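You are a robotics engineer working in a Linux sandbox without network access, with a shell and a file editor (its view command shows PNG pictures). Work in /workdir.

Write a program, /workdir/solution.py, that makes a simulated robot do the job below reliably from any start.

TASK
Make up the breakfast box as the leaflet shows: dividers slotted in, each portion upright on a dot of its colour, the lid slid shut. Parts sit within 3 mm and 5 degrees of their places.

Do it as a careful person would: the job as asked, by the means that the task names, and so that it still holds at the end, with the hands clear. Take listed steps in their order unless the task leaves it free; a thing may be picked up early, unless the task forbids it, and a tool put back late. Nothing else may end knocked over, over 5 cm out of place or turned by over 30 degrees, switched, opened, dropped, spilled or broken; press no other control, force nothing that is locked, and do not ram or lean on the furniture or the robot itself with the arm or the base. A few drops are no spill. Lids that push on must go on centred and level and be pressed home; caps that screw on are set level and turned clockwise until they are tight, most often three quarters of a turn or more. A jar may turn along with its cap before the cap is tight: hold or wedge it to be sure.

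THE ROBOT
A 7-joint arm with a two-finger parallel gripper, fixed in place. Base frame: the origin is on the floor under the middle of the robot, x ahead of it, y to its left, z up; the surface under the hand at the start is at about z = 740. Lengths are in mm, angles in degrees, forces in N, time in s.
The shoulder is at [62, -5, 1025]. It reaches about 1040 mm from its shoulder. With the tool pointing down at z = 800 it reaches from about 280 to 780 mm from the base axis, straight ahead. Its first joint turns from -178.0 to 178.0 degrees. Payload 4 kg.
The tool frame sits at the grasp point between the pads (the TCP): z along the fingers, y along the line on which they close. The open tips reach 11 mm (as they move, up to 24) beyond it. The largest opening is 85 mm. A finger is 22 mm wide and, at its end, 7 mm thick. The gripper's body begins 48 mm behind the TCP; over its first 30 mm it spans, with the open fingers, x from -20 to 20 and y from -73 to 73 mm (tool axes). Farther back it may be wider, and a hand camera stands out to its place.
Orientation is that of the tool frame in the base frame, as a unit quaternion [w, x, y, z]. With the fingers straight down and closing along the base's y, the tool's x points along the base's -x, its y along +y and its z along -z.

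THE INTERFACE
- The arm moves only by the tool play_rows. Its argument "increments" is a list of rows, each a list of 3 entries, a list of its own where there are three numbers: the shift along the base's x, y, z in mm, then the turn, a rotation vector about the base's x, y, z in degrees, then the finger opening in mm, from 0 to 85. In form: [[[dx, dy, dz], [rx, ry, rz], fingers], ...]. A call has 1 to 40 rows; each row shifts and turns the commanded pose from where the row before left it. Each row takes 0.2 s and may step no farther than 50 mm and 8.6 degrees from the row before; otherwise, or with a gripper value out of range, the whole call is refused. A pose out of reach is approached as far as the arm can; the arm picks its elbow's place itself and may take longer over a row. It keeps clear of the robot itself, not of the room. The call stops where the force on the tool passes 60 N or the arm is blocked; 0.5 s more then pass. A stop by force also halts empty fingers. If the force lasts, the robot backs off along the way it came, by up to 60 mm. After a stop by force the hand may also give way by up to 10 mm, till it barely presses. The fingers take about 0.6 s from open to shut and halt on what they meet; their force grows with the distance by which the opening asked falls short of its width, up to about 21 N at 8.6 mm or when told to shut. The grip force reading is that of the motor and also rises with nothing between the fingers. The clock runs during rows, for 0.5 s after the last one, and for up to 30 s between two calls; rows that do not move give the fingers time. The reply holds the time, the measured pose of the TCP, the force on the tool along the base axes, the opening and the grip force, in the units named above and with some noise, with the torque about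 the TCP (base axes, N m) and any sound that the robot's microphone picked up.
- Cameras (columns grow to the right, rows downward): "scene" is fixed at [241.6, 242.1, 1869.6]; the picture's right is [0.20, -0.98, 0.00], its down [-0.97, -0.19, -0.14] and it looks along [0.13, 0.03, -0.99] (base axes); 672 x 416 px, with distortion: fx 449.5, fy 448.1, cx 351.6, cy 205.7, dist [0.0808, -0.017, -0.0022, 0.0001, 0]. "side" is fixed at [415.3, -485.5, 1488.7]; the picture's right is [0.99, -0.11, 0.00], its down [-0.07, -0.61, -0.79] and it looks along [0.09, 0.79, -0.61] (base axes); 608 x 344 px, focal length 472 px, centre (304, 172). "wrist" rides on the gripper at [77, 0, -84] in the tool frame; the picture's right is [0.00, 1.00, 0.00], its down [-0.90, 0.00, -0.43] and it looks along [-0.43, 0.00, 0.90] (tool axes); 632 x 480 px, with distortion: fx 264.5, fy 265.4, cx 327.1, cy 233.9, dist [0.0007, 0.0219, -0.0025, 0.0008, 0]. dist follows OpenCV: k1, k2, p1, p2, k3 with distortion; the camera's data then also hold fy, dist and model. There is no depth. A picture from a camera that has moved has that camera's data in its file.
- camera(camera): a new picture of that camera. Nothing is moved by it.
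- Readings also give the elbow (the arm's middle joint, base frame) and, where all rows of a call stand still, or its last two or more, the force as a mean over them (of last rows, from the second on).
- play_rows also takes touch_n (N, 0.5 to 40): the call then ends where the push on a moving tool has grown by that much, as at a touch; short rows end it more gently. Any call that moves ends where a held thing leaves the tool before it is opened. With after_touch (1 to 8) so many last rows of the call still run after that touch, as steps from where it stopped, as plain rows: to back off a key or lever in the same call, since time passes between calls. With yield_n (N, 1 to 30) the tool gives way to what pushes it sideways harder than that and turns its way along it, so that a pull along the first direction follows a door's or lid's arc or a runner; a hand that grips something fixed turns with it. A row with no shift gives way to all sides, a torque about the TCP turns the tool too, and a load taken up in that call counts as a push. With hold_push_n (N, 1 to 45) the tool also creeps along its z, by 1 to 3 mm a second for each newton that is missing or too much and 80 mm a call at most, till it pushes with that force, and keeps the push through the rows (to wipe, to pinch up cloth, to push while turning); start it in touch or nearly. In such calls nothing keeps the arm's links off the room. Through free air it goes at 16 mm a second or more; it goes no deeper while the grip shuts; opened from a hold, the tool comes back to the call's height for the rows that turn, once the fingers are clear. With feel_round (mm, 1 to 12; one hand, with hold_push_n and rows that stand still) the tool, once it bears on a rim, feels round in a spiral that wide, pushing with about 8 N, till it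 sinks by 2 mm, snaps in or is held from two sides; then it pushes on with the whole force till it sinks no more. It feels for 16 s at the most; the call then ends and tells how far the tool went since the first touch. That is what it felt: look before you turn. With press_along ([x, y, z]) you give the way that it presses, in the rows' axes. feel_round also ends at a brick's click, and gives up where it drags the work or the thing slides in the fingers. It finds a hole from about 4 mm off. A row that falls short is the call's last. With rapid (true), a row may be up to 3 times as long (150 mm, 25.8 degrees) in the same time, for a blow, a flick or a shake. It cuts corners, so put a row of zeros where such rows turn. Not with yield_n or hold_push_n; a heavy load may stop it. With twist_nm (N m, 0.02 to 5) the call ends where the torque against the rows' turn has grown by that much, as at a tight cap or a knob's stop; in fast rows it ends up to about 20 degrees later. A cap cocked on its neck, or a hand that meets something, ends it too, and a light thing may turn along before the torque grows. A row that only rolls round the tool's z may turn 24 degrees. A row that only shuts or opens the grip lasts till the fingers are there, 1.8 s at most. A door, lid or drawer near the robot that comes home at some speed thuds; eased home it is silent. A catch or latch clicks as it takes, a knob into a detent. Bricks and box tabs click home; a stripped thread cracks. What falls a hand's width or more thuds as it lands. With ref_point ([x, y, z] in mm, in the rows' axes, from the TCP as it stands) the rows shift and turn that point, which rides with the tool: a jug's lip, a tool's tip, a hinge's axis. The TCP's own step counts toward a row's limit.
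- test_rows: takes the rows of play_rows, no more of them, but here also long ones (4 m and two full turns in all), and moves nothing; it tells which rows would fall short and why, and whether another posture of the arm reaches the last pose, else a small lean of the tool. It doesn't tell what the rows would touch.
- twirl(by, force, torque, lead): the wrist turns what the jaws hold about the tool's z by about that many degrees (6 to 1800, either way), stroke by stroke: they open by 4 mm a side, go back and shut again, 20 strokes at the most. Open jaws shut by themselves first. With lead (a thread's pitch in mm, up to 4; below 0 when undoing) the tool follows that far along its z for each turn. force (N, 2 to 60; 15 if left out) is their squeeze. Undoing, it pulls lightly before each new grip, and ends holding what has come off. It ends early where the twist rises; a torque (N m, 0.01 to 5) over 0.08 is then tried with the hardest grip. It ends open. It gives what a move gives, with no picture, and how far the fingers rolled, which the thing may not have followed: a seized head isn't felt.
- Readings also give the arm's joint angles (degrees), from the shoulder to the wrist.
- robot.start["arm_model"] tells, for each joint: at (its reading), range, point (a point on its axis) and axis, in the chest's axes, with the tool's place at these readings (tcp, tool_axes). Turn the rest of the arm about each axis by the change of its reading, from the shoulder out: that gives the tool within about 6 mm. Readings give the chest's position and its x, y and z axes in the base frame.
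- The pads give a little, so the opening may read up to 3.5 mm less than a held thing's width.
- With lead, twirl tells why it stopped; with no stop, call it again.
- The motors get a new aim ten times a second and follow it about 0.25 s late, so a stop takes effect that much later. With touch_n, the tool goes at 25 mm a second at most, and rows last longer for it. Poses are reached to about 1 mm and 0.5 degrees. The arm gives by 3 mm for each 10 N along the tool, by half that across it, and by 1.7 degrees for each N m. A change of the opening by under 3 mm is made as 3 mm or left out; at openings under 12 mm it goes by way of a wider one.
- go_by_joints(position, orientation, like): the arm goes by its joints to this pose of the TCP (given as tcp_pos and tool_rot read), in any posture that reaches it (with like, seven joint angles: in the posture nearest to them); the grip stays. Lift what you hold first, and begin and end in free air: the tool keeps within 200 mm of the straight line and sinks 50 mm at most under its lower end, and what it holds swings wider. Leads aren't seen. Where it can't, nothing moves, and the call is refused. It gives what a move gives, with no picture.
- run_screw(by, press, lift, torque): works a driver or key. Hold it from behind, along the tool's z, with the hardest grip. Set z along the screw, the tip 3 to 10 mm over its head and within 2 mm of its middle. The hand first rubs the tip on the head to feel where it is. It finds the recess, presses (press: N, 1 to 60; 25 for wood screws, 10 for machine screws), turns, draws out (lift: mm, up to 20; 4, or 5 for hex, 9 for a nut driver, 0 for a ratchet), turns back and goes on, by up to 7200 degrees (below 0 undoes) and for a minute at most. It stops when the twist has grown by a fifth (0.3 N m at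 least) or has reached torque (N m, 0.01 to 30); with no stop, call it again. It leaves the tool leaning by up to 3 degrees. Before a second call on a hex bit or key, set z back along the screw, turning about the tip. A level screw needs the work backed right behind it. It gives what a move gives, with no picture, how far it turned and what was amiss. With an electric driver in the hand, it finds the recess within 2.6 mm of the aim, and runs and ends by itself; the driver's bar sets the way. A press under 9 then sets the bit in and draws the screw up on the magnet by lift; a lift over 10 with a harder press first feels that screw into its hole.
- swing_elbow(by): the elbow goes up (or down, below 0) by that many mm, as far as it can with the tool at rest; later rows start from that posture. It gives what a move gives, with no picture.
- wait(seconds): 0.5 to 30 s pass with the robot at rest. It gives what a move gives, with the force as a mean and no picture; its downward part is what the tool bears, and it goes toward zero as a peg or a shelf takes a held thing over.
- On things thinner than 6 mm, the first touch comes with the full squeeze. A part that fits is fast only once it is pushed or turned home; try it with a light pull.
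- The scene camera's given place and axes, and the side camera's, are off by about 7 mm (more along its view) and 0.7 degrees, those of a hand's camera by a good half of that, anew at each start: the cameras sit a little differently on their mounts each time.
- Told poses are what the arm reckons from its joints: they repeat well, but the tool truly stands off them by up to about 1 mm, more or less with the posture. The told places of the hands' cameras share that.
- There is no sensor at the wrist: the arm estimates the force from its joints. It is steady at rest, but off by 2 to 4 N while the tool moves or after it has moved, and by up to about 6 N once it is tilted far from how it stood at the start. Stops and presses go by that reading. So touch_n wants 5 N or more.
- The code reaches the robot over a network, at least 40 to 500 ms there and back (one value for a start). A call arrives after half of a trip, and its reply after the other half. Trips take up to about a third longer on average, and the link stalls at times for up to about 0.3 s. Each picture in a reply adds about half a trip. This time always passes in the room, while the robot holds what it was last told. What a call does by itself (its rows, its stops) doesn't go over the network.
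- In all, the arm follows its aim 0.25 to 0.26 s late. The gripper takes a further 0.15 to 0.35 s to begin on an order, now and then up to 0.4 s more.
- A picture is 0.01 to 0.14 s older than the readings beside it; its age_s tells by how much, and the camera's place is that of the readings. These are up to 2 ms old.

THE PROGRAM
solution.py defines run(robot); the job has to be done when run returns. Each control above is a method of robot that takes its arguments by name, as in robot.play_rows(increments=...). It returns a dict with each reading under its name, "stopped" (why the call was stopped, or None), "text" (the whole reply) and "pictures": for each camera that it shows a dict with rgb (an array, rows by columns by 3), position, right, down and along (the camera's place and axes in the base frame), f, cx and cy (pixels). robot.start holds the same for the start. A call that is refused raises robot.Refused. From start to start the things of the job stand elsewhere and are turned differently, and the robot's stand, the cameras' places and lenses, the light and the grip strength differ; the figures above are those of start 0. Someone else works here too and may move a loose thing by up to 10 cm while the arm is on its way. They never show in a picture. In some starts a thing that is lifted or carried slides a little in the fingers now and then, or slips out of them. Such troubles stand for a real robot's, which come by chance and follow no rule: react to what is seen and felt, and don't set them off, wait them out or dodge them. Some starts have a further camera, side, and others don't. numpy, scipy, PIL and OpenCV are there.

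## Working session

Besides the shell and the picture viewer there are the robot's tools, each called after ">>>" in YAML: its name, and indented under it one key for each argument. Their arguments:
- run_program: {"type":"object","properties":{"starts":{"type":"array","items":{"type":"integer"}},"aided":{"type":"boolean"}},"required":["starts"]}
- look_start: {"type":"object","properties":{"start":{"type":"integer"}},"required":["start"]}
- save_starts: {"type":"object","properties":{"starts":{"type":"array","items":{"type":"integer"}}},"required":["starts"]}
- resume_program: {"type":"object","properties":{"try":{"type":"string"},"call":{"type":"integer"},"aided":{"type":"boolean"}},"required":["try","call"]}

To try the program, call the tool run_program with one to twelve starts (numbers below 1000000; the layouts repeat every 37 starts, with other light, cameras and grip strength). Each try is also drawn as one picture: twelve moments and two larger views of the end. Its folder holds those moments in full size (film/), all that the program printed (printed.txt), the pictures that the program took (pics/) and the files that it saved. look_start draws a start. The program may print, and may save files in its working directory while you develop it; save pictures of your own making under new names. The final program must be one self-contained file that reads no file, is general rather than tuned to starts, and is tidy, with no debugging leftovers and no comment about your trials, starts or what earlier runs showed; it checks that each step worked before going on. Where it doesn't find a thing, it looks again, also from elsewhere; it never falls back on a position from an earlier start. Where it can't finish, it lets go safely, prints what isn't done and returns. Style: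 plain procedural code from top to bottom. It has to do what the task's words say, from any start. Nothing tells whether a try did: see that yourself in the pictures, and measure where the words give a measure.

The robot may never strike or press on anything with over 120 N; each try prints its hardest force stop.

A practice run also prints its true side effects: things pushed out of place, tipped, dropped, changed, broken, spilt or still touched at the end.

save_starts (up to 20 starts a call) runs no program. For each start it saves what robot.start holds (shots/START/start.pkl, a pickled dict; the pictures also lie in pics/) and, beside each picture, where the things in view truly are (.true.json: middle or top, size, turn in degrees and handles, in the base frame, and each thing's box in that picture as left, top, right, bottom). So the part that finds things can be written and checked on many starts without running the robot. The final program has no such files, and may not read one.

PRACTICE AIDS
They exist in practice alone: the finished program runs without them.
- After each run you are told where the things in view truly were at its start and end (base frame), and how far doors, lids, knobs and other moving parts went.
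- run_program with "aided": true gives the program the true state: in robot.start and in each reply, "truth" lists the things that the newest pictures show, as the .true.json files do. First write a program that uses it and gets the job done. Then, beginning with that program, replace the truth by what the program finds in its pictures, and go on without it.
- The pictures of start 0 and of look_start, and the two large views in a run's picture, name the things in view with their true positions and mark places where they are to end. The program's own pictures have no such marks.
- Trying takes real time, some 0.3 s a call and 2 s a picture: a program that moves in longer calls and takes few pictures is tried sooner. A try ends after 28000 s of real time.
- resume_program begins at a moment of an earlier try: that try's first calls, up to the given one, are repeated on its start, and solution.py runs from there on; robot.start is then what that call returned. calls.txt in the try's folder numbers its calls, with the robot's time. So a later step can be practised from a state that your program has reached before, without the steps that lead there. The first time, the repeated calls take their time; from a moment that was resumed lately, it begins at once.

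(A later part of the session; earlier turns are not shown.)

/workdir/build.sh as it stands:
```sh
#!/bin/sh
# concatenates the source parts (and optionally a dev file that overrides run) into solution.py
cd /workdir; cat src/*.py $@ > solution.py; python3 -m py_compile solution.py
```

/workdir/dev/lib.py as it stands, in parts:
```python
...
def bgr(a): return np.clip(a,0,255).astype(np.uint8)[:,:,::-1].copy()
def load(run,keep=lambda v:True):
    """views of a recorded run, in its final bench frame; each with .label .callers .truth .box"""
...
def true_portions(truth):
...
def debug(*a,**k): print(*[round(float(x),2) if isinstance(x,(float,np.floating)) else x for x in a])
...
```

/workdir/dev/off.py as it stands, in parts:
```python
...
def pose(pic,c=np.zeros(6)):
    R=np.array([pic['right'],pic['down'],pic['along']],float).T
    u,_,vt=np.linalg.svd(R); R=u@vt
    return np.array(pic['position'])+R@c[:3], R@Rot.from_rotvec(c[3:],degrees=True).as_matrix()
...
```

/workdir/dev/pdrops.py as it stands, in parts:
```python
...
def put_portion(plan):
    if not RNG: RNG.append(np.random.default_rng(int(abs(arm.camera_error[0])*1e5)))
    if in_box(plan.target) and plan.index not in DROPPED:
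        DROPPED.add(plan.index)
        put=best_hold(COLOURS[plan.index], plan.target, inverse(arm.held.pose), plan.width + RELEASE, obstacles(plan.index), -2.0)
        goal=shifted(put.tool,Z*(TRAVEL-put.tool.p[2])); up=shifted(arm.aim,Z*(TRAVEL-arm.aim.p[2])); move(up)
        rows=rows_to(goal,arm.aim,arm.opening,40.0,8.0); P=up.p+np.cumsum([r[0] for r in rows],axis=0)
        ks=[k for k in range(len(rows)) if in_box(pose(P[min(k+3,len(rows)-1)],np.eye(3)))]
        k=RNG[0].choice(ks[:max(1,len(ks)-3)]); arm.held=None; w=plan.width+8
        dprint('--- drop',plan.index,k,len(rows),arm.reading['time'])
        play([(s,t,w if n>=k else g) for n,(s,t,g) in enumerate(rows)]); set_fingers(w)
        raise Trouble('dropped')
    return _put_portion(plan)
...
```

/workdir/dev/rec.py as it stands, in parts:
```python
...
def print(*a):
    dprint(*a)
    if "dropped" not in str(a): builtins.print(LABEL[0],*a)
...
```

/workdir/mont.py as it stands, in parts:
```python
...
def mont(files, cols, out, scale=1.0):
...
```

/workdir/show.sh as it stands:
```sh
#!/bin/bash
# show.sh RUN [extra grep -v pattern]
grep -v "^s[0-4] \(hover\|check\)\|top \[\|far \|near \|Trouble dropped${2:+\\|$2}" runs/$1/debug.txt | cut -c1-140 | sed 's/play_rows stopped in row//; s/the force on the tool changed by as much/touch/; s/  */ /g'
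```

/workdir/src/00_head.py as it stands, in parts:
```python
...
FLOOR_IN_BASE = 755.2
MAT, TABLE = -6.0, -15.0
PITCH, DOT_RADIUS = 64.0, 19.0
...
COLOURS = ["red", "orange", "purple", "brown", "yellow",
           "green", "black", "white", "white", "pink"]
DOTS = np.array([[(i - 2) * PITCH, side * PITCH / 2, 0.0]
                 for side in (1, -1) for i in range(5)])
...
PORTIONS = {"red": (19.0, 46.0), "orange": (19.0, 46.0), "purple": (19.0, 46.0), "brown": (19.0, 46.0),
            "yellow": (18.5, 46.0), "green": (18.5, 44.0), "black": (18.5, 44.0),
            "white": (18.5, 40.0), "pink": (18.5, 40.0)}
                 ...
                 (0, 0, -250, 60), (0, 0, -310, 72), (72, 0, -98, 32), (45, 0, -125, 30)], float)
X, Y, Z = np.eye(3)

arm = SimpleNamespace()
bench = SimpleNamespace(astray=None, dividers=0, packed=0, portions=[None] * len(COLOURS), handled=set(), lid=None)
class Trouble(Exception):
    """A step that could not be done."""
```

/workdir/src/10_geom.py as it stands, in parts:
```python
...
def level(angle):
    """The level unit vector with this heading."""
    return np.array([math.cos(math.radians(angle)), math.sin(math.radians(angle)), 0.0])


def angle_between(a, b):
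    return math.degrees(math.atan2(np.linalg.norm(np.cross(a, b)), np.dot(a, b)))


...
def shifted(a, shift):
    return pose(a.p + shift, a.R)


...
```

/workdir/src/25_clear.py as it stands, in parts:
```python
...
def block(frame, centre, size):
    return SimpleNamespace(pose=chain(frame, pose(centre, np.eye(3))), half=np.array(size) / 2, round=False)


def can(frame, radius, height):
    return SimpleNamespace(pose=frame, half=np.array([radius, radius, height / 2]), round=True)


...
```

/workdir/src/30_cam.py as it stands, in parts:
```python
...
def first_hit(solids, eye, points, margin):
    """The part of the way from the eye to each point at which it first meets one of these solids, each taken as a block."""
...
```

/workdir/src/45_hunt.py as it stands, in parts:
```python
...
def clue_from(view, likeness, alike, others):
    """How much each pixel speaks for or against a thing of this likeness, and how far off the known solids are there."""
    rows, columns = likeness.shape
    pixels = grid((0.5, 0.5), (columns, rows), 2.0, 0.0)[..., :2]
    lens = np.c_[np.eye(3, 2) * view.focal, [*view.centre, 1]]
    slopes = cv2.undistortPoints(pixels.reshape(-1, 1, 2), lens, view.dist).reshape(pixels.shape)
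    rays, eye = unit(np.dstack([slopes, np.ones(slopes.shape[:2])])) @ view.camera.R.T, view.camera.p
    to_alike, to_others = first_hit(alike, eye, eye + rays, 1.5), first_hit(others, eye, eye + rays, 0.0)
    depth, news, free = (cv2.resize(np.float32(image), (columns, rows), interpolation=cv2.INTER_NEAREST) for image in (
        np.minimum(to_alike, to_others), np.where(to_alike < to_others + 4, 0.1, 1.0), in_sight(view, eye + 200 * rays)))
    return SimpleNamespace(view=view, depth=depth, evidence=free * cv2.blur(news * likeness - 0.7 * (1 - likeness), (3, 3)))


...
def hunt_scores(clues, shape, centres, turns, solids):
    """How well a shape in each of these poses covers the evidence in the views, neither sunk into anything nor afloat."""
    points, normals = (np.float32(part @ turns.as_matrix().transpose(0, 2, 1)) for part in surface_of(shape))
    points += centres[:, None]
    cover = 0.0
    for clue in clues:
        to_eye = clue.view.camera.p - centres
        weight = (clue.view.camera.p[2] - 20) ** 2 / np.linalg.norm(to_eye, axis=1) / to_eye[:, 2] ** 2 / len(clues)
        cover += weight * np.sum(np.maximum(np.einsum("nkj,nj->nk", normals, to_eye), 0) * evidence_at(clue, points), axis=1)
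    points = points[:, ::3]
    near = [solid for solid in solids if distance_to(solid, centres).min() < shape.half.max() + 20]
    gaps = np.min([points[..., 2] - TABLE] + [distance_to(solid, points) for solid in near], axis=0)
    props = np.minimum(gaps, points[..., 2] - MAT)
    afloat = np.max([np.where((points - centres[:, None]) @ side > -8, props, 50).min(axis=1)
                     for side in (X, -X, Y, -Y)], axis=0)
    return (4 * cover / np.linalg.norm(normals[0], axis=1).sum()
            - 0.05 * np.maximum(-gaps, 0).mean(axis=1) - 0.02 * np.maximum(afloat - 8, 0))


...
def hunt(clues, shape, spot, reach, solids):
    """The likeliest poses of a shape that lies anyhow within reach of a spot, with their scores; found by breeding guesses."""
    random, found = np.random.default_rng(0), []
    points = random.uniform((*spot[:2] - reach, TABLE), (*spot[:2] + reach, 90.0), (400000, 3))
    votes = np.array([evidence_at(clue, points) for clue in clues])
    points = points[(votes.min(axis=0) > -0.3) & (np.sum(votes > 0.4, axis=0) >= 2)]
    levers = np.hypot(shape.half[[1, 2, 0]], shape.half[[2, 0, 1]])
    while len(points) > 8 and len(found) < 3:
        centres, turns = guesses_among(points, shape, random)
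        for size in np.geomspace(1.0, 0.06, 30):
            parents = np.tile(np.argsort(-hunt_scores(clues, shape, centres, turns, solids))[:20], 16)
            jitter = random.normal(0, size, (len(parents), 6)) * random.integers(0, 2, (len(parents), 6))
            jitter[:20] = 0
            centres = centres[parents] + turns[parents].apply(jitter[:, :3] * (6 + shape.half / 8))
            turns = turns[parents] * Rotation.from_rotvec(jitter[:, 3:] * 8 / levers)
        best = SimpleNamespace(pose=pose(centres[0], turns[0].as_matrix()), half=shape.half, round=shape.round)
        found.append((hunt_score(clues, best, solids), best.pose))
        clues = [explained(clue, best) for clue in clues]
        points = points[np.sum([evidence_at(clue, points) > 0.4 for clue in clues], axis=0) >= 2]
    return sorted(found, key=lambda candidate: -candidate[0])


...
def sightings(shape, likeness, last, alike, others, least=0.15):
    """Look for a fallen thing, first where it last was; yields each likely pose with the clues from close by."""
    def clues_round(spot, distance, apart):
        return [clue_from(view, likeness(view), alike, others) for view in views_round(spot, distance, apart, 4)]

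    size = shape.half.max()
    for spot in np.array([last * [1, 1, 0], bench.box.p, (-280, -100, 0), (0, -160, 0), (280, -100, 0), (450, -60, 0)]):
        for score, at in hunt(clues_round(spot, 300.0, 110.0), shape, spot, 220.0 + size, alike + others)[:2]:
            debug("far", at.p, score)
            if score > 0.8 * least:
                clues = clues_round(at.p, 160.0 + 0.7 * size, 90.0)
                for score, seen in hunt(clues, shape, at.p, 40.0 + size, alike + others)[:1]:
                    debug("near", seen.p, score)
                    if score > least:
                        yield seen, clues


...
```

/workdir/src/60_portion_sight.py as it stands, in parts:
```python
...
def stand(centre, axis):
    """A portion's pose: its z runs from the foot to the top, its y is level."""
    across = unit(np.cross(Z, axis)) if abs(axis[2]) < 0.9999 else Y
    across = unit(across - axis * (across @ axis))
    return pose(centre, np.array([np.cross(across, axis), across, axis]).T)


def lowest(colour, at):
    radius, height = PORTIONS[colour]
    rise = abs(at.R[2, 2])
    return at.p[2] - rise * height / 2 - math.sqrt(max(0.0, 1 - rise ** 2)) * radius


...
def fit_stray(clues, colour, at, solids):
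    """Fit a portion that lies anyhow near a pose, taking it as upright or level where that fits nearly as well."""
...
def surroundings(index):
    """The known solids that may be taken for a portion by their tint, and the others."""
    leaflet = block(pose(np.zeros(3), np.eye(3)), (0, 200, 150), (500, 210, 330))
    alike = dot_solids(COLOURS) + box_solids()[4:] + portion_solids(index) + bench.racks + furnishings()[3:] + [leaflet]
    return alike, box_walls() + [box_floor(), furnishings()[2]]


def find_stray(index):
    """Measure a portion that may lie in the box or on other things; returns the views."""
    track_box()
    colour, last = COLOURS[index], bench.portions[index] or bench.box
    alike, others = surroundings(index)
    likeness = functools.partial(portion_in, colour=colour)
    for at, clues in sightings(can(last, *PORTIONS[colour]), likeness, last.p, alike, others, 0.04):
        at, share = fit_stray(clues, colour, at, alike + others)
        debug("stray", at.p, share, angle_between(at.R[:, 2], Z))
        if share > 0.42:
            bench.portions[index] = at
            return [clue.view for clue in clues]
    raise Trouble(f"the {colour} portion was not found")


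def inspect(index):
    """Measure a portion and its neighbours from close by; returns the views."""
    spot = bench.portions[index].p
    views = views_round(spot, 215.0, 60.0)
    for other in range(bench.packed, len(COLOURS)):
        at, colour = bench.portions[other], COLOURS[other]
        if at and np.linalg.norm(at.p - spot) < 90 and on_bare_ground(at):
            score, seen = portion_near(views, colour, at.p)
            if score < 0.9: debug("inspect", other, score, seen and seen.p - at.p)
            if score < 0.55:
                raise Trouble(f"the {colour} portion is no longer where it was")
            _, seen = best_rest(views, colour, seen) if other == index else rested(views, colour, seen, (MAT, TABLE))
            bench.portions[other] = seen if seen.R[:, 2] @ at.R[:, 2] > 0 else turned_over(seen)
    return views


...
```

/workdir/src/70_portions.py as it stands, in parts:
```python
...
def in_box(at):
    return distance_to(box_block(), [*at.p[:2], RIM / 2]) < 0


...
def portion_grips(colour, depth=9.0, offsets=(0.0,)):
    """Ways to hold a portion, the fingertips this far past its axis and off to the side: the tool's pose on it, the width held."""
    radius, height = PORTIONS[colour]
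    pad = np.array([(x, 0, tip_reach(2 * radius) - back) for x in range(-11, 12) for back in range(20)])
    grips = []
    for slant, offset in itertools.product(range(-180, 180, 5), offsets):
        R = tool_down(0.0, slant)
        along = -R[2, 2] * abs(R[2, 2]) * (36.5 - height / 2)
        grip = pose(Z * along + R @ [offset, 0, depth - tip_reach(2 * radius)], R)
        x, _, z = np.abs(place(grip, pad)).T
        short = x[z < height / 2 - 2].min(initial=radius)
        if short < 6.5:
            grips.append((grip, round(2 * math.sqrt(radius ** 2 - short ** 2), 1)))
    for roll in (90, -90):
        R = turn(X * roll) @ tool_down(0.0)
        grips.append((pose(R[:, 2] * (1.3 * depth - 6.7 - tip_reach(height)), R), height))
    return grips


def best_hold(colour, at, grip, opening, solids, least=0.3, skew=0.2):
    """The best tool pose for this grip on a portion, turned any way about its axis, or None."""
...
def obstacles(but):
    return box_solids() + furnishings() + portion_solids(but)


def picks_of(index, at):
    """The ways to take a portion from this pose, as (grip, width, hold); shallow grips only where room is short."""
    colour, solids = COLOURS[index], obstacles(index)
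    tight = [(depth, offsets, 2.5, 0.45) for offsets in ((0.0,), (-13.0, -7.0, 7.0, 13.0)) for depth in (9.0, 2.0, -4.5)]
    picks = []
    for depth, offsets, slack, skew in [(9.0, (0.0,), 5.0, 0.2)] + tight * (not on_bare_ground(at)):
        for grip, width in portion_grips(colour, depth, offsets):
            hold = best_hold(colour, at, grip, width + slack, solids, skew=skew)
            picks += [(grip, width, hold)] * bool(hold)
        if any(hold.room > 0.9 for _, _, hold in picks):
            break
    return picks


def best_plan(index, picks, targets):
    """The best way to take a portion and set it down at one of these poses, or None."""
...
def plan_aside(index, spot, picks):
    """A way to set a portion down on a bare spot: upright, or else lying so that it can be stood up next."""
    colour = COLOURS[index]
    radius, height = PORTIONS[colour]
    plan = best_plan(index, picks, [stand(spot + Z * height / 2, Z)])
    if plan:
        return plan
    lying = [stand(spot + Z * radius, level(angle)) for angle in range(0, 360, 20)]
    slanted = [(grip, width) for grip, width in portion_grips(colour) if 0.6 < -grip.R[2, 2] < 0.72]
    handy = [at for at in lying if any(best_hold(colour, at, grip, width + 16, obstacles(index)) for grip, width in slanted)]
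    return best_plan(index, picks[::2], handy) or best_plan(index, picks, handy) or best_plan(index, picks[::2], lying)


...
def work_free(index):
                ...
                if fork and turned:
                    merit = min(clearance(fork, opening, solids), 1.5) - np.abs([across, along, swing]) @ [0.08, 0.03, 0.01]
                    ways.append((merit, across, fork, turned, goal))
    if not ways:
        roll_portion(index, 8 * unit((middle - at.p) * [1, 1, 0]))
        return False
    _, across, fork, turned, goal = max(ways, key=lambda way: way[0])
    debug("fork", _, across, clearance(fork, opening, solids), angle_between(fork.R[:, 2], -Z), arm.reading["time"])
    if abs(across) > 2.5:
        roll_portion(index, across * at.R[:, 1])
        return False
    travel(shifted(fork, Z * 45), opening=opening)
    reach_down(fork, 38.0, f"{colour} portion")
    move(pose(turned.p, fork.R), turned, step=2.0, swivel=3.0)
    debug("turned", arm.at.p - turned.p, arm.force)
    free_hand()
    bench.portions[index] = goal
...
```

```bash
cd /workdir && python3 - <<'EOF'
s=open('src/45_hunt.py').read()
s=s.replace("/ to_eye[:, 2] ** 2 / len(clues)","/ np.maximum(to_eye[:, 2], 80) ** 2 / len(clues)")
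s=s.replace("    points = points[(votes.min(axis=0) > -0.3) & (np.sum(votes > 0.4, axis=0) >= 2)]","    points = points[(votes.min(axis=0) > -0.3) & (np.sum(votes > 0.4, axis=0) >= 2) & (points[:, 1] > TABLE_EDGE)]")
s=s.replace("220.0 + size, alike + others)[:2]:","220.0 + size, alike + others):")
s=s.replace('''    to_alike, to_others = first_hit(alike, eye, eye + rays, 1.5), first_hit(others, eye, eye + rays, 0.0)
''','''    beyond = block(BENCH, (0, TABLE_EDGE - 1000, TABLE), (4000, 2000, 0))
    to_alike, to_others = first_hit(alike + [beyond], eye, eye + rays, 1.5), first_hit(others, eye, eye + rays, 0.0)
''')
open('src/45_hunt.py','w').write(s)
s=open('src/00_head.py').read()
s=s.replace("MAT, TABLE = -6.0, -15.0","MAT, TABLE, TABLE_EDGE = -6.0, -15.0, -290.0").replace("X, Y, Z = np.eye(3)\n","X, Y, Z = np.eye(3)\nBENCH = SimpleNamespace(p=np.zeros(3), R=np.eye(3))\n")
open('src/00_head.py','w').write(s)
s=open('src/60_portion_sight.py').read()
s=s.replace("block(pose(np.zeros(3), np.eye(3)), (0, 200","block(BENCH, (0, 200")
a=s.index("    for at, clues in sightings(can(last"); b=s.index("def inspect")
s=s[:a]+'''    best = 0.42, None, []
    for at, clues in sightings(can(last, *PORTIONS[colour]), likeness, last.p, alike, others, 0.04):
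        at, share = fit_stray(clues, colour, at, alike + others)
        debug("stray", at.p, share, angle_between(at.R[:, 2], Z))
        if share > best[0]:
            best = share, at, [clue.view for clue in clues]
        if share > (0.46 if in_box(at) else 0.58):
            break
    _, at, views = best
    if not at:
        raise Trouble(f"the {colour} portion was not found")
    sunk = bench.box.p[2] - lowest(colour, at)
    bench.portions[index] = shifted(at, Z * sunk * (in_box(at) and abs(sunk) < 3))
    return views


'''+s[b:]
open('src/60_portion_sight.py','w').write(s)
s=open('src/70_portions.py').read()
s=s.replace('''    """A way to set a portion down on a bare spot: upright, or else lying so that it can be stood up next."""''','''    """A way to set a portion down on a bare spot: upright, or lying so that it can be stood up next, or anyhow."""''')
s=s.replace('''    return best_plan(index, picks[::2], handy) or best_plan(index, picks, handy) or best_plan(index, picks[::2], lying)''','''    return (best_plan(index, picks[::2], handy) or best_plan(index, picks, handy)
            or best_plan(index, picks[::2], lying) or best_plan(index, picks, [stand(spot + Z * height / 2, -Z)]))''')
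s=s.replace("if abs(across) > 2.5:","if abs(across) > 3.8:")
open('src/70_portions.py','w').write(s)
EOF
grep -n "pose(np.zeros(3), np.eye(3))" src/*.py; cat > dev/t66.py <<'EOF'
exec(open('/workdir/dev/lib.py').read())
for run in ('048_start56','048_start51'):
  load(run,lambda v:False); bench.box=BENCH; bench.packed=0; bench.portions=[None]*10; solids=obstacles(6)
  for i in (0,2,4,5,7,9):
    for h in (45,135):
        at=stand(DOTS[i]+Z*18.5,level(h)); best={}
        for depth in (2,0,-2,-4,-6):
          for grip,width in portion_grips('black',depth,(0,-7,7)):
            if abs(grip.R[2,2])>0.7 or width>40: continue
            hold=best_hold('black',at,grip,width+2.5,solids,skew=0.3)
            if hold:
                k=round(math.sqrt(max(0,18.5**2-width**2/4))); best[k]=max(best.get(k,(0,)),(round(hold.room,1),depth,round(angle_between(hold.tool.R[:,2],-Z)),round(grip.p@grip.R[:,0])))
        print(i,h,sorted(best.items())[:4])
EOF
python3 dev/t66.py
```

```text
src/20_arm.py:6:    arm.base = pose(np.zeros(3), np.eye(3))
src/40_box.py:91:            bench.box = pose(np.zeros(3), np.eye(3))
src/40_box.py:150:            bench.box = pose(np.zeros(3), np.eye(3))
src/80_lid.py:21:    border, _, outward = block_outline(pose(np.zeros(3), np.eye(3)), LID * [1, 1, 0.001], Z * 1e4, 25.0)
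0 45 []
0 135 [(0, (0.5, -2, 20, 5)), (2, (1.1, -4, 20, 5)), (3, (0.8, -4, 5, 0)), (4, (1.7, -6, 20, 5))]
2 45 [(0, (0.5, -2, 20, 5)), (2, (1.1, -4, 20, 5)), (3, (0.8, -4, 5, 0)), (4, (1.7, -6, 20, 5))]
2 135 [(0, (0.5, -2, 20, 5)), (2, (1.1, -4, 20, 5)), (3, (0.8, -4, 5, 0)), (4, (1.7, -6, 20, 5))]
4 45 [(0, (0.5, -2, 20, 5)), (2, (1.1, -4, 20, 5)), (3, (0.8, -4, 5, 0)), (4, (1.7, -6, 20, 5))]
4 135 [(4, (1.1, -4, 0, 0)), (6, (2.2, -6, 0, 0))]
5 45 [(0, (0.5, -2, 20, 5)), (2, (1.1, -4, 20, 5)), (3, (0.8, -4, 5, 0)), (4, (1.7, -6, 20, 5))]
5 135 [(4, (1.1, -4, 0, 0)), (6, (2.2, -6, 0, 0))]
7 45 [(0, (0.5, -2, 20, 5)), (2, (1.1, -4, 20, 5)), (3, (0.8, -4, 5, 0)), (4, (1.7, -6, 20, 5))]
7 135 [(0, (0.5, -2, 20, 5)), (3, (0.8, -4, 5, 0)), (4, (1.1, -4, 0, 0)), (5, (1.0, -6, 5, 0))]
9 45 [(4, (1.1, -4, 0, 0)), (6, (2.2, -6, 0, 0))]
9 135 [(0, (0.5, -2, 20, 5)), (2, (1.1, -4, 20, 5)), (3, (0.8, -4, 5, 0)), (4, (1.7, -6, 20, 5))]
0 45 [(4, (1.1, -4, 0, 0)), (6, (2.2, -6, 0, 0))]
0 135 [(0, (0.5, -2, 20, 5)), (2, (1.1, -4, 20, 5)), (3, (0.8, -4, 5, 0)), (4, (1.7, -6, 20, 5))]
2 45 [(0, (0.5, -2, 20, 5)), (2, (1.1, -4, 20, 5)), (3, (0.8, -4, 5, 0)), (4, (1.7, -6, 20, 5))]
2 135 [(0, (0.5, -2, 20, 5)), (2, (1.1, -4, 20, 5)), (3, (0.8, -4, 5, 0)), (4, (1.7, -6, 20, 5))]
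4 45 [(0, (0.5, -2, 20, 5)), (2, (1.1, -4, 20, 5)), (3, (0.8, -4, 5, 0)), (4, (1.7, -6, 20, 5))]
4 135 [(4, (1.1, -4, 0, 0)), (6, (2.2, -6, 0, 0))]
5 45 [(0, (0.5, -2, 20, 5)), (2, (1.1, -4, 20, 5)), (3, (0.8, -4, 5, 0)), (4, (1.7, -6, 20, 5))]
5 135 [(4, (1.1, -4, 0, 0)), (6, (2.2, -6, 0, 0))]
7 45 [(0, (0.5, -2, 20, 5)), (2, (1.1, -4, 20, 5)), (3, (0.8, -4, 5, 0)), (4, (1.7, -6, 20, 5))]
7 135 [(0, (0.5, -2, 20, -5)), (2, (1.1, -4, 20, -5)), (3, (0.8, -4, 5, 0)), (4, (1.7, -6, 20, -5))]
9 45 [(4, (1.1, -4, 0, 0)), (6, (2.2, -6, 0, 0))]
9 135 [(0, (0.5, -2, 20, 5)), (2, (1.1, -4, 20, 5)), (3, (0.8, -4, 5, 0)), (4, (1.7, -6, 20, 5))]
```

```bash
cd /workdir && python3 - <<'EOF'
import glob
for f in glob.glob('src/*.py'):
    s=open(f).read(); s2=s.replace("pose(np.zeros(3), np.eye(3))","ORIGIN").replace("BENCH","ORIGIN")
    if s2!=s: open(f,'w').write(s2)
s=open('src/70_portions.py').read()
s=s.replace("for depth in (9.0, 2.0, -4.5)]","for depth in (9.0, 2.0, -3.0)]").replace("if short < 6.5:","if short < 2.5:").replace("hold.room > 0.9 for","hold.room > 0.7 for")
s=s.replace('''        short = x[z < height / 2 - 2].min(initial=radius)
        if short < 2.5:
            grips.append((grip, round(2 * math.sqrt(radius ** 2 - short ** 2), 1)))
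''','''        if np.any((x < 2.5) & (z < height / 2 - 2)):
            grips.append((grip, 2 * radius))
''')
open('src/70_portions.py','w').write(s)
EOF
sed -i 's/BENCH/ORIGIN/' dev/t66.py; grep -n "box\.p\[[^]]*\] *[-+]\?=[^=]\|box\.p *[-+]=" src/*.py; sed -i 's/plan.index not in DROPPED:/plan.index not in DROPPED and plan.index in WHICH:/' dev/pdrops.py; echo "WHICH=(3,5,6,7,9)" >> dev/pdrops.py; ./build.sh dev/rec.py dev/pdrops.py
```

```text
(no output)
```

>>> run_program:
  starts: [95,105]
  aided: true

```text
start 95: the program ran to its end; ended at 3472 s after 1404 calls; force stops 0; side effects: none; picture: runs/051_start95/film.png
truly, at the start (base frame, mm): long divider middle [300.0, 455.0, 770.0], turned -45.0 degrees; short divider middle [69.0, 723.0, 770.0], turned 45.0 degrees; short divider middle [98.0, 694.0, 770.0], turned 45.0 degrees; short divider middle [128.0, 664.0, 770.0], turned 45.0 degrees; short divider middle [158.0, 634.0, 770.0], turned 45.0 degrees; strawberry jam jar middle [608.0, 206.0, 772.0], turned 165.0 degrees; marmalade jar middle [676.0, 235.0, 772.0], turned -128.0 degrees; plum jam jar middle [470.0, 94.0, 772.0], turned 143.0 degrees; nut spread jar middle [558.0, 375.0, 772.0], turned 45.0 degrees; biscuit roll middle [653.0, 144.0, 767.0], turned 70.0 degrees; green tea tin middle [545.0, 165.0, 771.0], turned 125.0 degrees; ground coffee tin middle [448.0, 192.0, 771.0], turned -84.0 degrees; creamer tub middle [559.0, 301.0, 769.0], turned -143.0 degrees; creamer tub middle [769.0, 207.0, 760.0], turned 152.0 degrees; sugar drum middle [564.0, 24.0, 760.0], turned -57.0 degrees; sliding lid middle [233.0, 389.0, 760.0], turned -45.0 degrees
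truly, at the end (base frame, mm): long divider middle [368.0, 525.0, 772.0], turned -45.0 degrees; short divider middle [436.0, 456.0, 772.0], turned 45.0 degrees; short divider middle [391.0, 502.0, 772.0], turned 45.0 degrees; short divider middle [346.0, 547.0, 772.0], turned 45.0 degrees; short divider middle [301.0, 593.0, 772.0], turned 45.0 degrees; strawberry jam jar middle [302.0, 637.0, 778.0], turned 30.0 degrees; marmalade jar middle [347.0, 592.0, 778.0], turned 97.0 degrees; plum jam jar middle [391.0, 546.0, 778.0], turned -7.0 degrees; nut spread jar middle [436.0, 502.0, 778.0], turned -27.0 degrees; biscuit roll middle [480.0, 455.0, 778.0], turned 116.0 degrees; green tea tin middle [255.0, 593.0, 777.0], turned -132.0 degrees; ground coffee tin middle [301.0, 547.0, 777.0], turned -171.0 degrees; creamer tub middle [391.0, 455.0, 775.0], turned -9.0 degrees; creamer tub middle [346.0, 501.0, 775.0], turned 62.0 degrees; sugar drum middle [436.0, 412.0, 775.0], turned 90.0 degrees; sliding lid middle [233.0, 389.0, 760.0], turned -45.0 degrees
p3 Trouble the brown portion was missed
p7 Trouble the fingers met something beside the white portion
p7 Trouble the fingers met something beside the white portion
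shut The breakfast box is made up.

start 105: the program ran to its end; ended at 2797 s after 1485 calls; force stops 0; side effects: none; picture: runs/051_start105/film.png
truly, at the start (base frame, mm): long divider middle [371.0, 314.0, 770.0], turned -45.0 degrees; short divider middle [139.0, 582.0, 770.0], turned 45.0 degrees; short divider middle [169.0, 552.0, 770.0], turned 45.0 degrees; short divider middle [199.0, 523.0, 770.0], turned 45.0 degrees; short divider middle [229.0, 493.0, 770.0], turned 45.0 degrees; strawberry jam jar middle [710.0, 31.0, 772.0], turned 65.0 degrees; marmalade jar middle [848.0, 85.0, 759.0], turned 47.0 degrees; plum jam jar middle [586.0, 114.0, 772.0], turned -159.0 degrees; nut spread jar middle [552.0, -10.0, 772.0], turned -117.0 degrees; biscuit roll middle [690.0, -32.0, 767.0], turned -133.0 degrees; green tea tin middle [790.0, 34.0, 758.0], turned -136.0 degrees; ground coffee tin middle [588.0, -59.0, 771.0], turned 134.0 degrees; creamer tub middle [631.0, 52.0, 769.0], turned -22.0 degrees; creamer tub middle [595.0, 196.0, 769.0], turned 35.0 degrees; sugar drum middle [519.0, 130.0, 769.0], turned -45.0 degrees; sliding lid middle [304.0, 247.0, 760.0], turned -45.0 degrees
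truly, at the end (base frame, mm): long divider middle [440.0, 385.0, 772.0], turned -45.0 degrees; short divider middle [508.0, 317.0, 772.0], turned 45.0 degrees; short divider middle [463.0, 363.0, 772.0], turned 45.0 degrees; short divider middle [418.0, 408.0, 772.0], turned 45.0 degrees; short divider middle [373.0, 453.0, 772.0], turned 45.0 degrees; strawberry jam jar middle [372.0, 498.0, 778.0], turned 110.0 degrees; marmalade jar middle [418.0, 453.0, 778.0], turned 11.0 degrees; plum jam jar middle [463.0, 408.0, 778.0], turned -114.0 degrees; nut spread jar middle [508.0, 362.0, 778.0], turned -117.0 degrees; biscuit roll middle [553.0, 317.0, 778.0], turned -72.0 degrees; green tea tin middle [327.0, 453.0, 777.0], turned -156.0 degrees; ground coffee tin middle [372.0, 407.0, 777.0], turned 131.0 degrees; creamer tub middle [417.0, 362.0, 775.0], turned -152.0 degrees; creamer tub middle [463.0, 316.0, 775.0], turned -12.0 degrees; sugar drum middle [507.0, 271.0, 775.0], turned 69.0 degrees; sliding lid middle [304.0, 247.0, 760.0], turned -45.0 degrees
p1 Trouble the orange portion was missed
p3 Trouble the fingers met something beside the brown portion
p5 Trouble the green portion slipped out of the fingers
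p5 Trouble the green portion slipped out of the fingers
shut The breakfast box is made up.
```

```bash
cd /workdir; for r in 95 105; do echo "== $r"; ./show.sh 051_start$r "STOP.*6[0-2]\.\]\| set \|p. held " | head -60; done
```

```text
== 95
 STOP s0 142.0 9: touch a [ 0. -99. 44.]
Trouble the brown portion was missed
--- drop 3 7 17 759.5
p3 stray [133.9 -42.5 18.9] 0.71 90.0
p3 at [133.9 -42.5 19. ] err [-0.1 -0.9 -0.2] tilt 90.0 90 head 179.67
p3 fork -0.58 -14.13 1.0 0.0 913.4
p3 roll [ 0.1 14.1 0. ]
p3 stray [134. -31.1 19. ] 0.74 90.0
p3 at [134. -31.1 19.1] err [ 0.1 -0.8 -0.1] tilt 90.0 90 head 179.69
p3 fork 0.36 -2.47 1.0 0.0 1037.2
p3 turned [ 0.2 -2.2 2.4] [-0.6 1.3 3.8]
p3 take 38.0 room 0.31 tilt 5.0 tip [-0.3 0.3 3.2] to [ 236. -102. 13.] 1108.5
p3 hover 0.47 0.08 [ 2.3 -1.3 -0. ] room 0.31 tilt 5.0
p3 lag 1130.0 [-0.2 -0.2 -4.5] [ 0. -0.5 0.1] [-0.9 1.6 6.9]
--- drop 5 5 13 1459.0
p5 stray [111.2 -97. 12.7] 0.77 90.0
p5 at [111.2 -97. 12.7] err [-0.2 -0.2 -0.5] tilt 90.0 90 head -90.63
p5 take 37.0 room 1.0 tilt 15.0 tip [-2.3 0. -8.4] to [ 364. -102. 12.5] 1580.3
p5 hover 0.66 0.16 [0.2 0. 0. ] room 1.0 tilt 15.0
--- drop 6 18 29 1846.1
p6 stray [ 58.8 -123.2 23.2] 0.75 70.9
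p6 at [ 58.8 -123.2 23.2] err [ 0.3 -0.1 -0.9] tilt 109.1 111 head -92.8
p6 take 37.0 room 7.15 tilt 0.9 tip [ 0.1 1.5 -8.2] to [ 328. -150. 12.5] 1981.5
--- drop 7 16 23 2247.3
p7 stray [137.1 -36.6 18.5] 0.71 90.0
p7 at [137.1 -36.6 18.6] err [-0.4 0.1 0.4] tilt 90.0 90 head -84.11
p7 fork -0.31 -11.49 1.0 0.0 2358.8
p7 roll [-11.4 -1.2 -0. ]
p7 stray [132.2 -37.7 18. ] 0.7 90.0
p7 at [132.2 -37.7 18.8] err [-0.4 -0.3 -0.4] tilt 90.0 90 head -84.89
p7 fork 0.07 -6.64 1.0 0.0 2477.9
p7 roll [-6.6 -0.6 0. ]
p7 stray [123.9 -38.4 17.8] 0.67 90.0
p7 at [123.9 -38.4 18.6] err [-0.2 -1.1 -0.5] tilt 90.0 90 head -84.11
p7 fork 0.59 -0.25 1.0 0.0 2596.1
p7 turned [0.8 0.2 0.7] [1.4 0.9 2.2]
p7 take 40.0 room 0.48 tilt 0.0 tip [0. 0. 4.1] to [ 328. -150. 12.5] 2653.3
p7 hover 0.41 0.38 [ 4.1 -1. 0. ] room 0.48 tilt 0.0
 STOP p7 2670.2 10: touch [127. -34. 58.]
Trouble the fingers met something beside the white portion
p7 stray [131.3 -38.1 17.6] 0.8 90.0
p7 at [131.3 -38.1 18.5] err [ 0.2 -0.7 0.3] tilt 90.0 90 head -56.32
p7 fork 0.73 -2.12 1.16 0.0 2778.7
p7 turned [ 0.9 -1.4 0.6] [2.3 3.5 0.2]
p7 take 40.0 room 0.48 tilt 0.0 tip [0. 0. 4.1] to [ 328. -150. 12.5] 2838.9
p7 hover 0.67 0.37 [ 3.4 -2.5 -0. ] room 0.48 tilt 0.0
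 STOP p7 2854.1 10: touch [128. -35. 58.]
Trouble the fingers met something beside the white portion
p7 stray [131.1 -37.2 17.9] 0.75 90.0
p7 at [131.1 -37.2 18.7] err [-0. 0.2 0.5] tilt 90.0 90 head -49.7
p7 fork 1.3 -0.04 2.18 0.0 2956.5
p7 turned [-0.2 -0.1 0.5] [ 1.3 1.8 -1.9]
p7 take 37.0 room 0.65 tilt 5.0 tip [-0.3 0.3 3.2] to [ 328. -150. 12.5] 3021.1
p7 hover 0.66 0.36 [ 3.2 -1.1 0. ] room 0.65 tilt 5.0
 STOP p7 3063.8 3: touch a [ 333. -160. 40.]
--- drop 9 7 11 3368.3
The breakfast box is made up.
box [-0.6 -1.5 0. ] -0.3 stra 1.4,-0.3; marm 1.0,0.1; plum 0.6,-0.9; nut -0.4,0.2; bisc -0.1,-1.5; gree -0.3,-0.7; grou 0.7,-0.2; crea 1.4
box at [-0.5 -1.9 0.5] -0.3 cpu 819
== 105
Trouble the orange portion was missed
--- drop 3 10 17 818.3
p3 stray [125.9 -25.2 18.5] 0.81 90.0
p3 at [125.9 -25.2 19.1] err [ 1. -0.2 0.6] tilt 90.0 90 head 172.79
p3 fork 0.25 2.63 0.98 0.0 952.6
p3 lag 999.4 [ 3. -0.6 -4.6] [-0.4 0.1 -0.5] [-3. 1.4 8.4]
p3 turned [-2.4 1.9 4.6] [-3. 1.4 8.4]
p3 take 38.0 room 0.31 tilt 5.0 tip [-0.3 0.3 3.2] to [340. -2. 13.] 1019.0
p3 hover 0.5 0.07 [-1.6 1.5 -0. ] room 0.31 tilt 5.0
 STOP p3 1035.1 10: touch [125. -29. 49.]
Trouble the fingers met something beside the brown portion
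p3 stray [126.1 -29.4 18.4] 0.78 90.0
p3 at [126.1 -29.4 19.2] err [ 0.4 -0.8 0.7] tilt 90.0 90 head 151.84
p3 fork 0.79 0.48 1.0 0.0 1164.6
p3 turned [ 0.9 -0.6 1.4] [-0.2 1.3 3.9]
p3 take 38.0 room 0.31 tilt 5.0 tip [-0.3 0.3 3.2] to [340. -2. 13.] 1229.8
p3 hover 0.74 0.08 [-0.6 1.3 -0. ] room 0.31 tilt 5.0
 STOP p5 1542.7 2: touch a [344. -4. 29.]
--- drop 5 6 12 1659.8
p5 at [ 126.2 -101.7 16. ] err [-190.2 81. -80.5] tilt 180.0 0 head 109.99
p5 hover 0.55 0.68 [-0.4 0.4 -0. ] room 11.08 tilt 0.0
 STOP p5 1813.0 14: the held thing left the tool; the command [ 316. -181. 103.]
Trouble the green portion slipped out of the fingers
 STOP p5 1889.0 19: the held thing left the tool; the command [346. -12. 107.]
Trouble the green portion slipped out of the fingers
--- drop 6 11 17 2145.8
p6 stray [ 135.2 -111.6 11.8] 0.73 90.0
p6 at [ 135.2 -111.6 11.8] err [ 0.1 -0.3 0.3] tilt 90.0 90 head 0.8
p6 take 44.0 room 8.9 tilt 0.0 tip [ 0. 0. -5.7] to [340. -2. 12.5] 2256.4
--- drop 7 0 7 2526.1
--- drop 9 2 6 2713.7
The breakfast box is made up.
box [-1.6 1.2 0. ] 0.0 stra -0.2,-1.0; marm 0.1,-0.1; plum -0.2,0.1; nut 0.1,-0.4; bisc -0.3,-0.2; gree -0.0,-0.7; grou 0.3,-1.2; crea -0
box at [-1.1 0.3 0.4] -0.1 cpu 636
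```

```bash
cd /workdir; grep "p5" runs/051_start105/debug.txt | cut -c1-160; cat > dev/t64.py <<'EOF'
exec(open('/workdir/dev/lib.py').read())
ims=[]
V=[v for v in load('051_start105',lambda v:v.label=='p5') if v.label=='p5']
for k,v in enumerate(V):
    T=[(p.round(1),t) for c,p,a,_,_,t in true_portions(v.truth) if c=='green']
    if v.callers[1] in('take_portion','put_portion'):
        print(v.time,v.callers[1][:4],T,v.tool.p.round(),v.tool.R[:,2].round(2),v.width)
        if v.callers[1]=='put_portion' and v.time>1700: ims.append(bgr(v.rgb[200:480,170:470]))
mont(ims[:6],6,'/workdir/v/a.png',0.8)
EOF
python3 dev/t64.py
```

```text
p5 top [1.] -2.45
   STOP p5 1542.7 play_rows stopped in row 2: the force on the tool changed by as much a [344.  -4.  29.]
p5 set [ 0.7 -0.4  2.8] [-1.6  0.3  1.8]
p5 top [1.] -2.77
p5 set [ 0.8 -0.   0.3] [-2.1  0.3  2. ]
p5 top [1. 1. 1.] 0.0
p5 top [-1. -1. -1.] 0.0
p5 at [ 126.2 -101.7   16. ] err [-190.2   81.   -80.5] tilt 180.0 0 head 109.99
p5 top [1.] -3.04
p5 hover 0.55 0.68 [-0.4  0.4 -0. ] room 11.08 tilt 0.0
p5 held green  0.63 [-0.6  0.1  2.7] [-0.  -0.2  0. ] true-seen [ 0.9 -0.7 -1.5]
   STOP p5 1813.0 play_rows stopped in row 14: the held thing left the tool; the command [ 316. -181.  103.]
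p5 top [1.] -2.72
p5 held green  0.65 [-0.2  0.   2.1] [0.  0.4 0. ] true-seen [ 1.8 -0.1 -1.3]
   STOP p5 1889.0 play_rows stopped in row 19: the held thing left the tool; the command [346. -12. 107.]
p5 top [] 3.41
p5 top [1.] -3.07
p5 held green  0.71 [-1.2  0.1  2.3] [-0.   0.1 -0. ] true-seen [ 1.2 -0.3 -0.8]
p5 set [ 0.6 -0.1 -1.6] [-1.1  0.3  0.8]
p5 top [1. 1. 1.] 0.0
1511.5 take [(array([493.9,   1.7,   2.5]), 90)] [489.   3.  86.] [ 0.26 -0.   -0.97] 85.1
1522.9 put_ [(array([494.6,   2.4,  26.5]), 90)] [491.   2.  41.] [ 0.26 -0.01 -0.97] 36.4
1533.3 put_ [(array([340.5,  -2.3,  83.5]), 85)] [345.  -5. 100.] [-0.25  0.09 -0.96] 36.4
1584.2 take [(array([339.1,  -0.9,  11.5]), 90)] [327.   2.  93.] [ 0.54 -0.2  -0.82] 84.8
1594.8 put_ [(array([338.4,  -1.6,  36.5]), 90)] [327.   2.  48.] [ 0.54 -0.2  -0.82] 36.4
1606.5 put_ [(array([ 317.1, -182. ,   90.5]), 0)] [ 312. -173.  103.] [ 0.41 -0.71 -0.57] 36.4
1649.0 take [(array([ 315.7, -182. ,   15.5]), 0)] [ 316. -183.  114.] [-0.01  0.   -1.  ] 85.1
1727.3 take [(array([ 316.4, -182.7,   96.5]), 0)] [ 134. -108.  102.] [-0.5   0.5  -0.71] 85.1
1737.6 put_ [(array([ 124.5, -100.7,   39.5]), 180)] [ 132. -108.   57.] [-0.5   0.5  -0.71] 36.7
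1746.2 put_ [(array([341.2,  -1.6,  86.5]), 90)] [325.  -3.  97.] [ 0.71  0.01 -0.71] 36.7
1797.4 take [(array([339.8,  -0.2,  11.5]), 90)] [340.  -0.  97.] [-0. -0. -1.] 85.1
1808.3 put_ [(array([340.5,   0.5,  36.5]), 90)] [340.  -0.  51.] [-0. -0. -1.] 36.1
1871.8 take [(array([ 311.5, -194.8,   12.5]), 90)] [ 313. -183.   94.] [-0.09 -0.57 -0.82] 85.1
1883.4 put_ [(array([ 311.5, -194.8,   36.5]), 90)] [ 313. -183.   49.] [-0.1  -0.57 -0.82] 36.4
1946.1 take [(array([330.8, -54.7,  12.5]), 90)] [332. -55. 100.] [ 0. -0. -1.] 85.1
1956.6 put_ [(array([330.8, -54.7,  37.5]), 90)] [331. -55.  54.] [ 0. -0. -1.] 44.0
1964.4 put_ [(array([ 315.7, -182. ,   87.5]), 90)] [ 316. -182.  104.] [ 0.  0. -1.] 44.0
2012.0 take [(array([ 313.6, -181.3,   12.5]), 90)] [ 316. -170.   94.] [-0.11 -0.57 -0.82] 84.8
2022.5 put_ [(array([ 313.6, -182.7,   36.5]), 90)] [ 317. -170.   49.] [-0.11 -0.56 -0.82] 36.7
2031.0 put_ [(array([339.1,  -0.9,  90.5]), 0)] [345. -11. 104.] [-0.41  0.71 -0.57] 36.7
2074.4 take [(array([340.5,  -2.3,  15.5]), 0)] [342.  -2. 113.] [-0.  0. -1.] 84.8
2084.9 put_ [(array([340.5,  -2.3,  40.5]), 0)] [340.  -3.  69.] [-0.  0. -1.] 36.7
2090.6 put_ [(array([-129.6,  -28.7,   96.5]), 0)] [-129.  -30.  125.] [-0.  0. -1.] 36.7
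```

```bash
cd /workdir && python3 - <<'EOF'
s=open('src/70_portions.py').read()
s=s.replace("hold = best_hold(colour, at, grip, width + slack, solids, skew=skew)","hold = best_hold(colour, at, grip, width + (5.0 if width == height else slack), solids, skew=skew)")
s=s.replace('''    colour, solids = COLOURS[index], obstacles(index)
    tight =''','''    colour, solids = COLOURS[index], obstacles(index)
    height = PORTIONS[colour][1]
    tight =''')
open('src/70_portions.py','w').write(s)
EOF
rm -rf src_bak5; cp -r src src_bak5; cat src/80_lid.py
```

```text
# ----------------------------------------------------------------- the lid

def lid_handle(at):
    return block(at, Z * (LID[2] + HANDLE[2]) / 2, HANDLE)


def fit_lid(views, at, spread, reaches, hiding=()):
    """Fit the lid's plate and handle to the edges in the views; spread is for its shift and turn in its own axes."""
    plate = sights_of(views, lambda x, eye: block_outline(nudged(at, x), LID, eye, 6.0), seen_past(hiding))
    handle = sights_of(views, lambda x, eye: block_outline(lid_handle(nudged(at, x)).pose, HANDLE, eye, 3.0))
    x, share = fit_outline(plate + handle, spread, reaches)
    return nudged(at, x), share


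def spot_lid(views):
    """The pose of the lid where it lies outside the box, or None."""
    points = grid((-480, -330), (560, 100), 4.0, MAT + LID[2])
    walnut = mean_plan(views, lambda view: colour_maps(view)["brown"], points + Z * (HANDLE[2] - 4))
    wood = mean_plan(views, lambda view: colour_maps(view)["wood"], points)
    mat = mean_plan(views, lambda view: colour_maps(view)["mat"], points)
    border, _, outward = block_outline(ORIGIN, LID * [1, 1, 0.001], Z * 1e4, 25.0)
    border, outward = border[outward[:, 2] > 0, :2], outward[outward[:, 2] > 0, :2]
    weight = np.full(len(border), 1 / len(border))
    patterns = [np.array([(x, 0, 0.1) for x in np.linspace(-16, 16, 5)]), np.c_[border - 7 * outward, 0.5 * weight],
                np.r_[np.c_[border + 5 * outward, weight], np.c_[border - 5 * outward, -weight]]]
    at, score = peak_pose(*best_matches([walnut, wood, mat], patterns, points, np.arange(-90, 90, 2.0)), points)
    at, share = fit_lid(views, shifted(at, -Z * LID[2] / 2), [4, 4, 0.5, 0.1, 0.1, 2], (8, 4, 2), [box_block()])
    return at if score > 0.6 and share > 0.5 else None


def lid_views(x, y):
    return [look_at((x + more, y, 0), 330.0, 90.0, 15.0) for more in (-40, 40)]


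def find_lid():
    for x, y in ((0, -190), (250, -130), (-250, -170), (0, -190)):
        at = spot_lid(lid_views(x, y))
        if at:
            return at
    raise Trouble("the lid was not found")


def lid_place(along):
    """The lid in the box's grooves, its middle this far along."""
    return chain(bench.box, pose([along, 0, GROOVE + LID[2] / 2], np.eye(3)))


def lid_entering(depth, inset, rise, skew):
    """The lid askew at the box's mouth, its front corner leading and the other one a little higher.

    The leading corner is this deep in the box and this high over the sill; at the mouth,
    the lid's side is this far from the wall of the front groove.
    """
    across = inset + depth * math.tan(math.radians(skew)) - LID[1] / 2 - LID_PLAY
    corner = pose([MOUTH - depth, across, GROOVE + rise], turn(-Z * skew) @ turn(X * skew / 10))
    return chain(bench.box, chain(corner, pose(LID / 2, np.eye(3))))


def lid_over_rim(grip, side):
    """The lid just over the box and off to one side, where the hand camera sees the other side's rim."""
    return nudged(lid_place(190.0 if grip.R[0, 0] < 0 else 80.0), [0, 24.0 * side, 19.0, 0, 0, 0])


def lid_grip(at):
    """The tool's pose on the lid's handle with which the arm best reaches the lid and the box's mouth."""
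    def grip_of(yaw, tilt):
        R = tool_down(yaw, tilt)
        return pose(Z * (LID[2] / 2 + 2.5 + 11 * abs(R[2, 0])) - R[:, 2] * tip_reach(HANDLE[1]), R)

    def merit(grip):
        frames = (at, shifted(at, Z * 80), lid_entering(-10, 8, 19, 7), lid_over_rim(grip, 1), lid_place(135.0))
        margins = [min(reach_margin(tool), clearance(tool, 32.0, [], TABLE) + 5)
                   for tool in (chain(frame, grip) for frame in frames)]
        return min(8.0, *margins) - angle_between(grip.R[:, 2], -Z) / 10

    grip = max((grip_of(yaw, tilt) for yaw in (180.0, 0.0) for tilt in range(-10, 35, 5)), key=merit)
    debug("grip", grip.R[0], merit(grip))
    return grip


def take_lid():
    at = find_lid()
    track_box()
    grip = lid_grip(at)
    travel(shifted(chain(at, grip), Z * 70), opening=85.0)
    seen, share = fit_lid([look()], at, [2, 2, 0.3, 0.01, 0.01, 0.5], (6, 3, 2), [box_block()])
    if share < 0.5:
        raise Trouble("the lid is no longer where it was")
    tool = chain(seen, grip)
    set_fingers(32.0)
    reach_down(tool, 28.0, "lid's handle")
    grasp("lid", block(inverse(grip), np.zeros(3), LID), HANDLE[1], 0.0)
    move(shifted(tool, Z * 30), shifted(tool, Z * 80), step=8.0)


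def measure_held_lid(view):
    seen, share = fit_lid([view], chain(view.tool, arm.held.pose), [2, 1, 2, 1, 2, 1], (10, 5, 3, 2))
    debug_held(view, seen, share)
    if share < 0.5:
        raise Trouble("the lid is not seen in the hand")
    arm.held.pose = chain(inverse(view.tool), seen)


def arm_solids():
    """Blocks round the arm's three long links."""
    joints = [shoulder(), place(arm.base, arm.reading["elbow"]), place(arm.at, -Z * WRIST_TO_TCP), arm.at.p]
    return [block(stand((a + b) / 2, unit(b - a)), np.zeros(3), (150, 150, np.linalg.norm(b - a) + 120))
            for a, b in zip(joints, joints[1:])]


def overview():
    """The scene camera's view, and a test for what the arm leaves open in it."""
    settle()
    return make_view(arm.robot.camera(camera="scene")["pictures"]["scene"], False), seen_past(arm_solids())


def box_drift(before):
    """How far the box has been pushed along since this overview; 0 where the arm hides it."""
    (first, was_open), (second, is_open) = before, overview()
    points = place(bench.box, grid((-150, -44), (60, 45), 4.0, 40.0)).reshape(-1, 3)
    points = points[was_open(first, points) & is_open(second, points)]
    if len(points) < 150:
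        return 0.0
    old = shade(sample(first.rgb, project(first, points)))
    shifts = np.arange(0.0, 61.0, 1.0)
    changes = np.array([shade(sample(second.rgb, project(second, points - shift * bench.box.R[:, 0]))) - old
                        for shift in shifts])
    drift = shifts[np.abs(changes - np.median(changes, axis=1, keepdims=True)).mean(axis=(1, 2)).argmin()]
    if drift: debug("drift", drift)
    return drift


def sight_mouth():
    """Measure the box past both sides of the held lid, with the arm much as it will stand to slide it in."""
    views = []
    for side in (1, -1):
        move(tool_for(lid_over_rim(inverse(arm.held.pose), side)), step=20.0)
        raise_elbow()
        views.append(look())
        measure_held_lid(views[-1])
    old = bench.box
    at, share = fit_box(views, bench.box)
    debug("box", share, local(old, at.p), turn_of(old.R.T @ at.R)[2] * 10)
    if share < 0.5:
        raise Trouble("the box is not seen beside the lid")
    bench.box = at


def enter_lid():
    """Set one corner of the lid against its groove, square the lid up and slide it in till the box bears it."""
    sight_mouth()
    move(tool_for(lid_entering(-10, 8, 19, 7)), step=15.0)
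    measure_held_lid(look())
    outside = tool_for(lid_entering(-10, 8, 3, 7))
    move(outside, step=5.0)
    before = overview()
    stopped = None
    for way in ((8, 8, 3, 7), (8, 8, 0, 7), (8, -2, 0, 7), (16, -2, 0, 5), (26, -1.2, 0, 0)):
        stopped = stopped or move(tool_for(lid_entering(*way)), step=2.0, swivel=0.6, touch_n=15.0)
    bench.box = nudged(bench.box, [0, -0.6, 0, 0, 0, -0.35])
    for along in (MOUTH + LID[0] / 2 - 30, 260.0, 200.0, 135.0):
        stopped = stopped or move(tool_for(lid_place(along)), step=5.0, touch_n=15.0)
        if stopped or (along > 150 and box_drift(before) > 14):
            break
    else:
        bench.lid = chain(arm.at, arm.held.pose)
        old = bench.box
        at, share = fit_box([look()], bench.box)
        debug("in", share, local(old, at.p), arm.force)
        if share > 0.35:
            return release(11.0)
    bench.lid = None
    move(tool_for(lid_place(MOUTH + LID[0] / 2 + 20)), step=8.0)
    raise Trouble("the lid did not run into its grooves")


def lid_gap():
    """Measure from above how far the lid is from shut."""
    free_hand()
    along = local(bench.box, bench.lid.p)[0]
    view = look_at(place(bench.box, [along / 2 - 20, 0, RIM]), 260.0, 90.0, 20.0)
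    track_box(view)
    starts = [lid_handle(lid_place(along + more)).pose for more in (0, 10, -10, 20, 30)]
    handle, share = max((fit_block([view], HANDLE, start, [5, 1, 1, 0.01, 0.01, 0.01], (8, 4, 2)) for start in starts),
                        key=lambda fit: fit[1])
    debug("gap", share, local(bench.box, handle.p))
    if share < 0.5:
        raise Trouble("the lid is not seen on the box")
    along = local(bench.box, handle.p)[0]
    bench.lid = lid_place(along)
    return along - LID_SHUT


def push_lid(gap):
    """Push the lid home by its handle with the fingers shut."""
    start, end = LID_SHUT + gap + 7, LID_SHUT - 2.5

    def pusher(along, R):
        tip = np.array([along + HANDLE[0] / 2 + 11, 0, GROOVE + LID[2] + 4 + 7 * abs(R[1, 2])])
        return chain(bench.box, pose(tip - R[:, 2] * tip_reach(0.0), R))

    def merit(R):
        margins = [reach_margin(shifted(pusher(along, R), Z * up)) for along in (start, end) for up in (0, 45)]
        return min(8.0, *margins) - angle_between(R[:, 2], -Z) / 10

    R = max((turn(X * lean) @ tool_down(yaw) for yaw in (0.0, 180.0) for lean in range(0, 35, 5)), key=merit)
    travel(shifted(pusher(start, R), Z * 45), opening=0.0)
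    reach_down(pusher(start, R), 25.0, "lid's handle")
    if not move(pusher(min(start, LID_SHUT + 8), R), step=5.0, touch_n=25.0):
        move(pusher(end, R), step=2.0, touch_n=25.0)
    settle()
    along = LID_SHUT + max(0.0, local(bench.box, arm.at.p)[0] - local(bench.box, pusher(LID_SHUT, R).p)[0])
    bench.lid = lid_place(along)
    move(pusher(along + 5, R), step=5.0)


def shut_lid():
    if not bench.lid:
        take_lid()
        enter_lid()
    for _ in range(3):
        gap = lid_gap()
        if gap < 1.0:
            return
        push_lid(gap)
    raise Trouble("the lid does not slide home")
```

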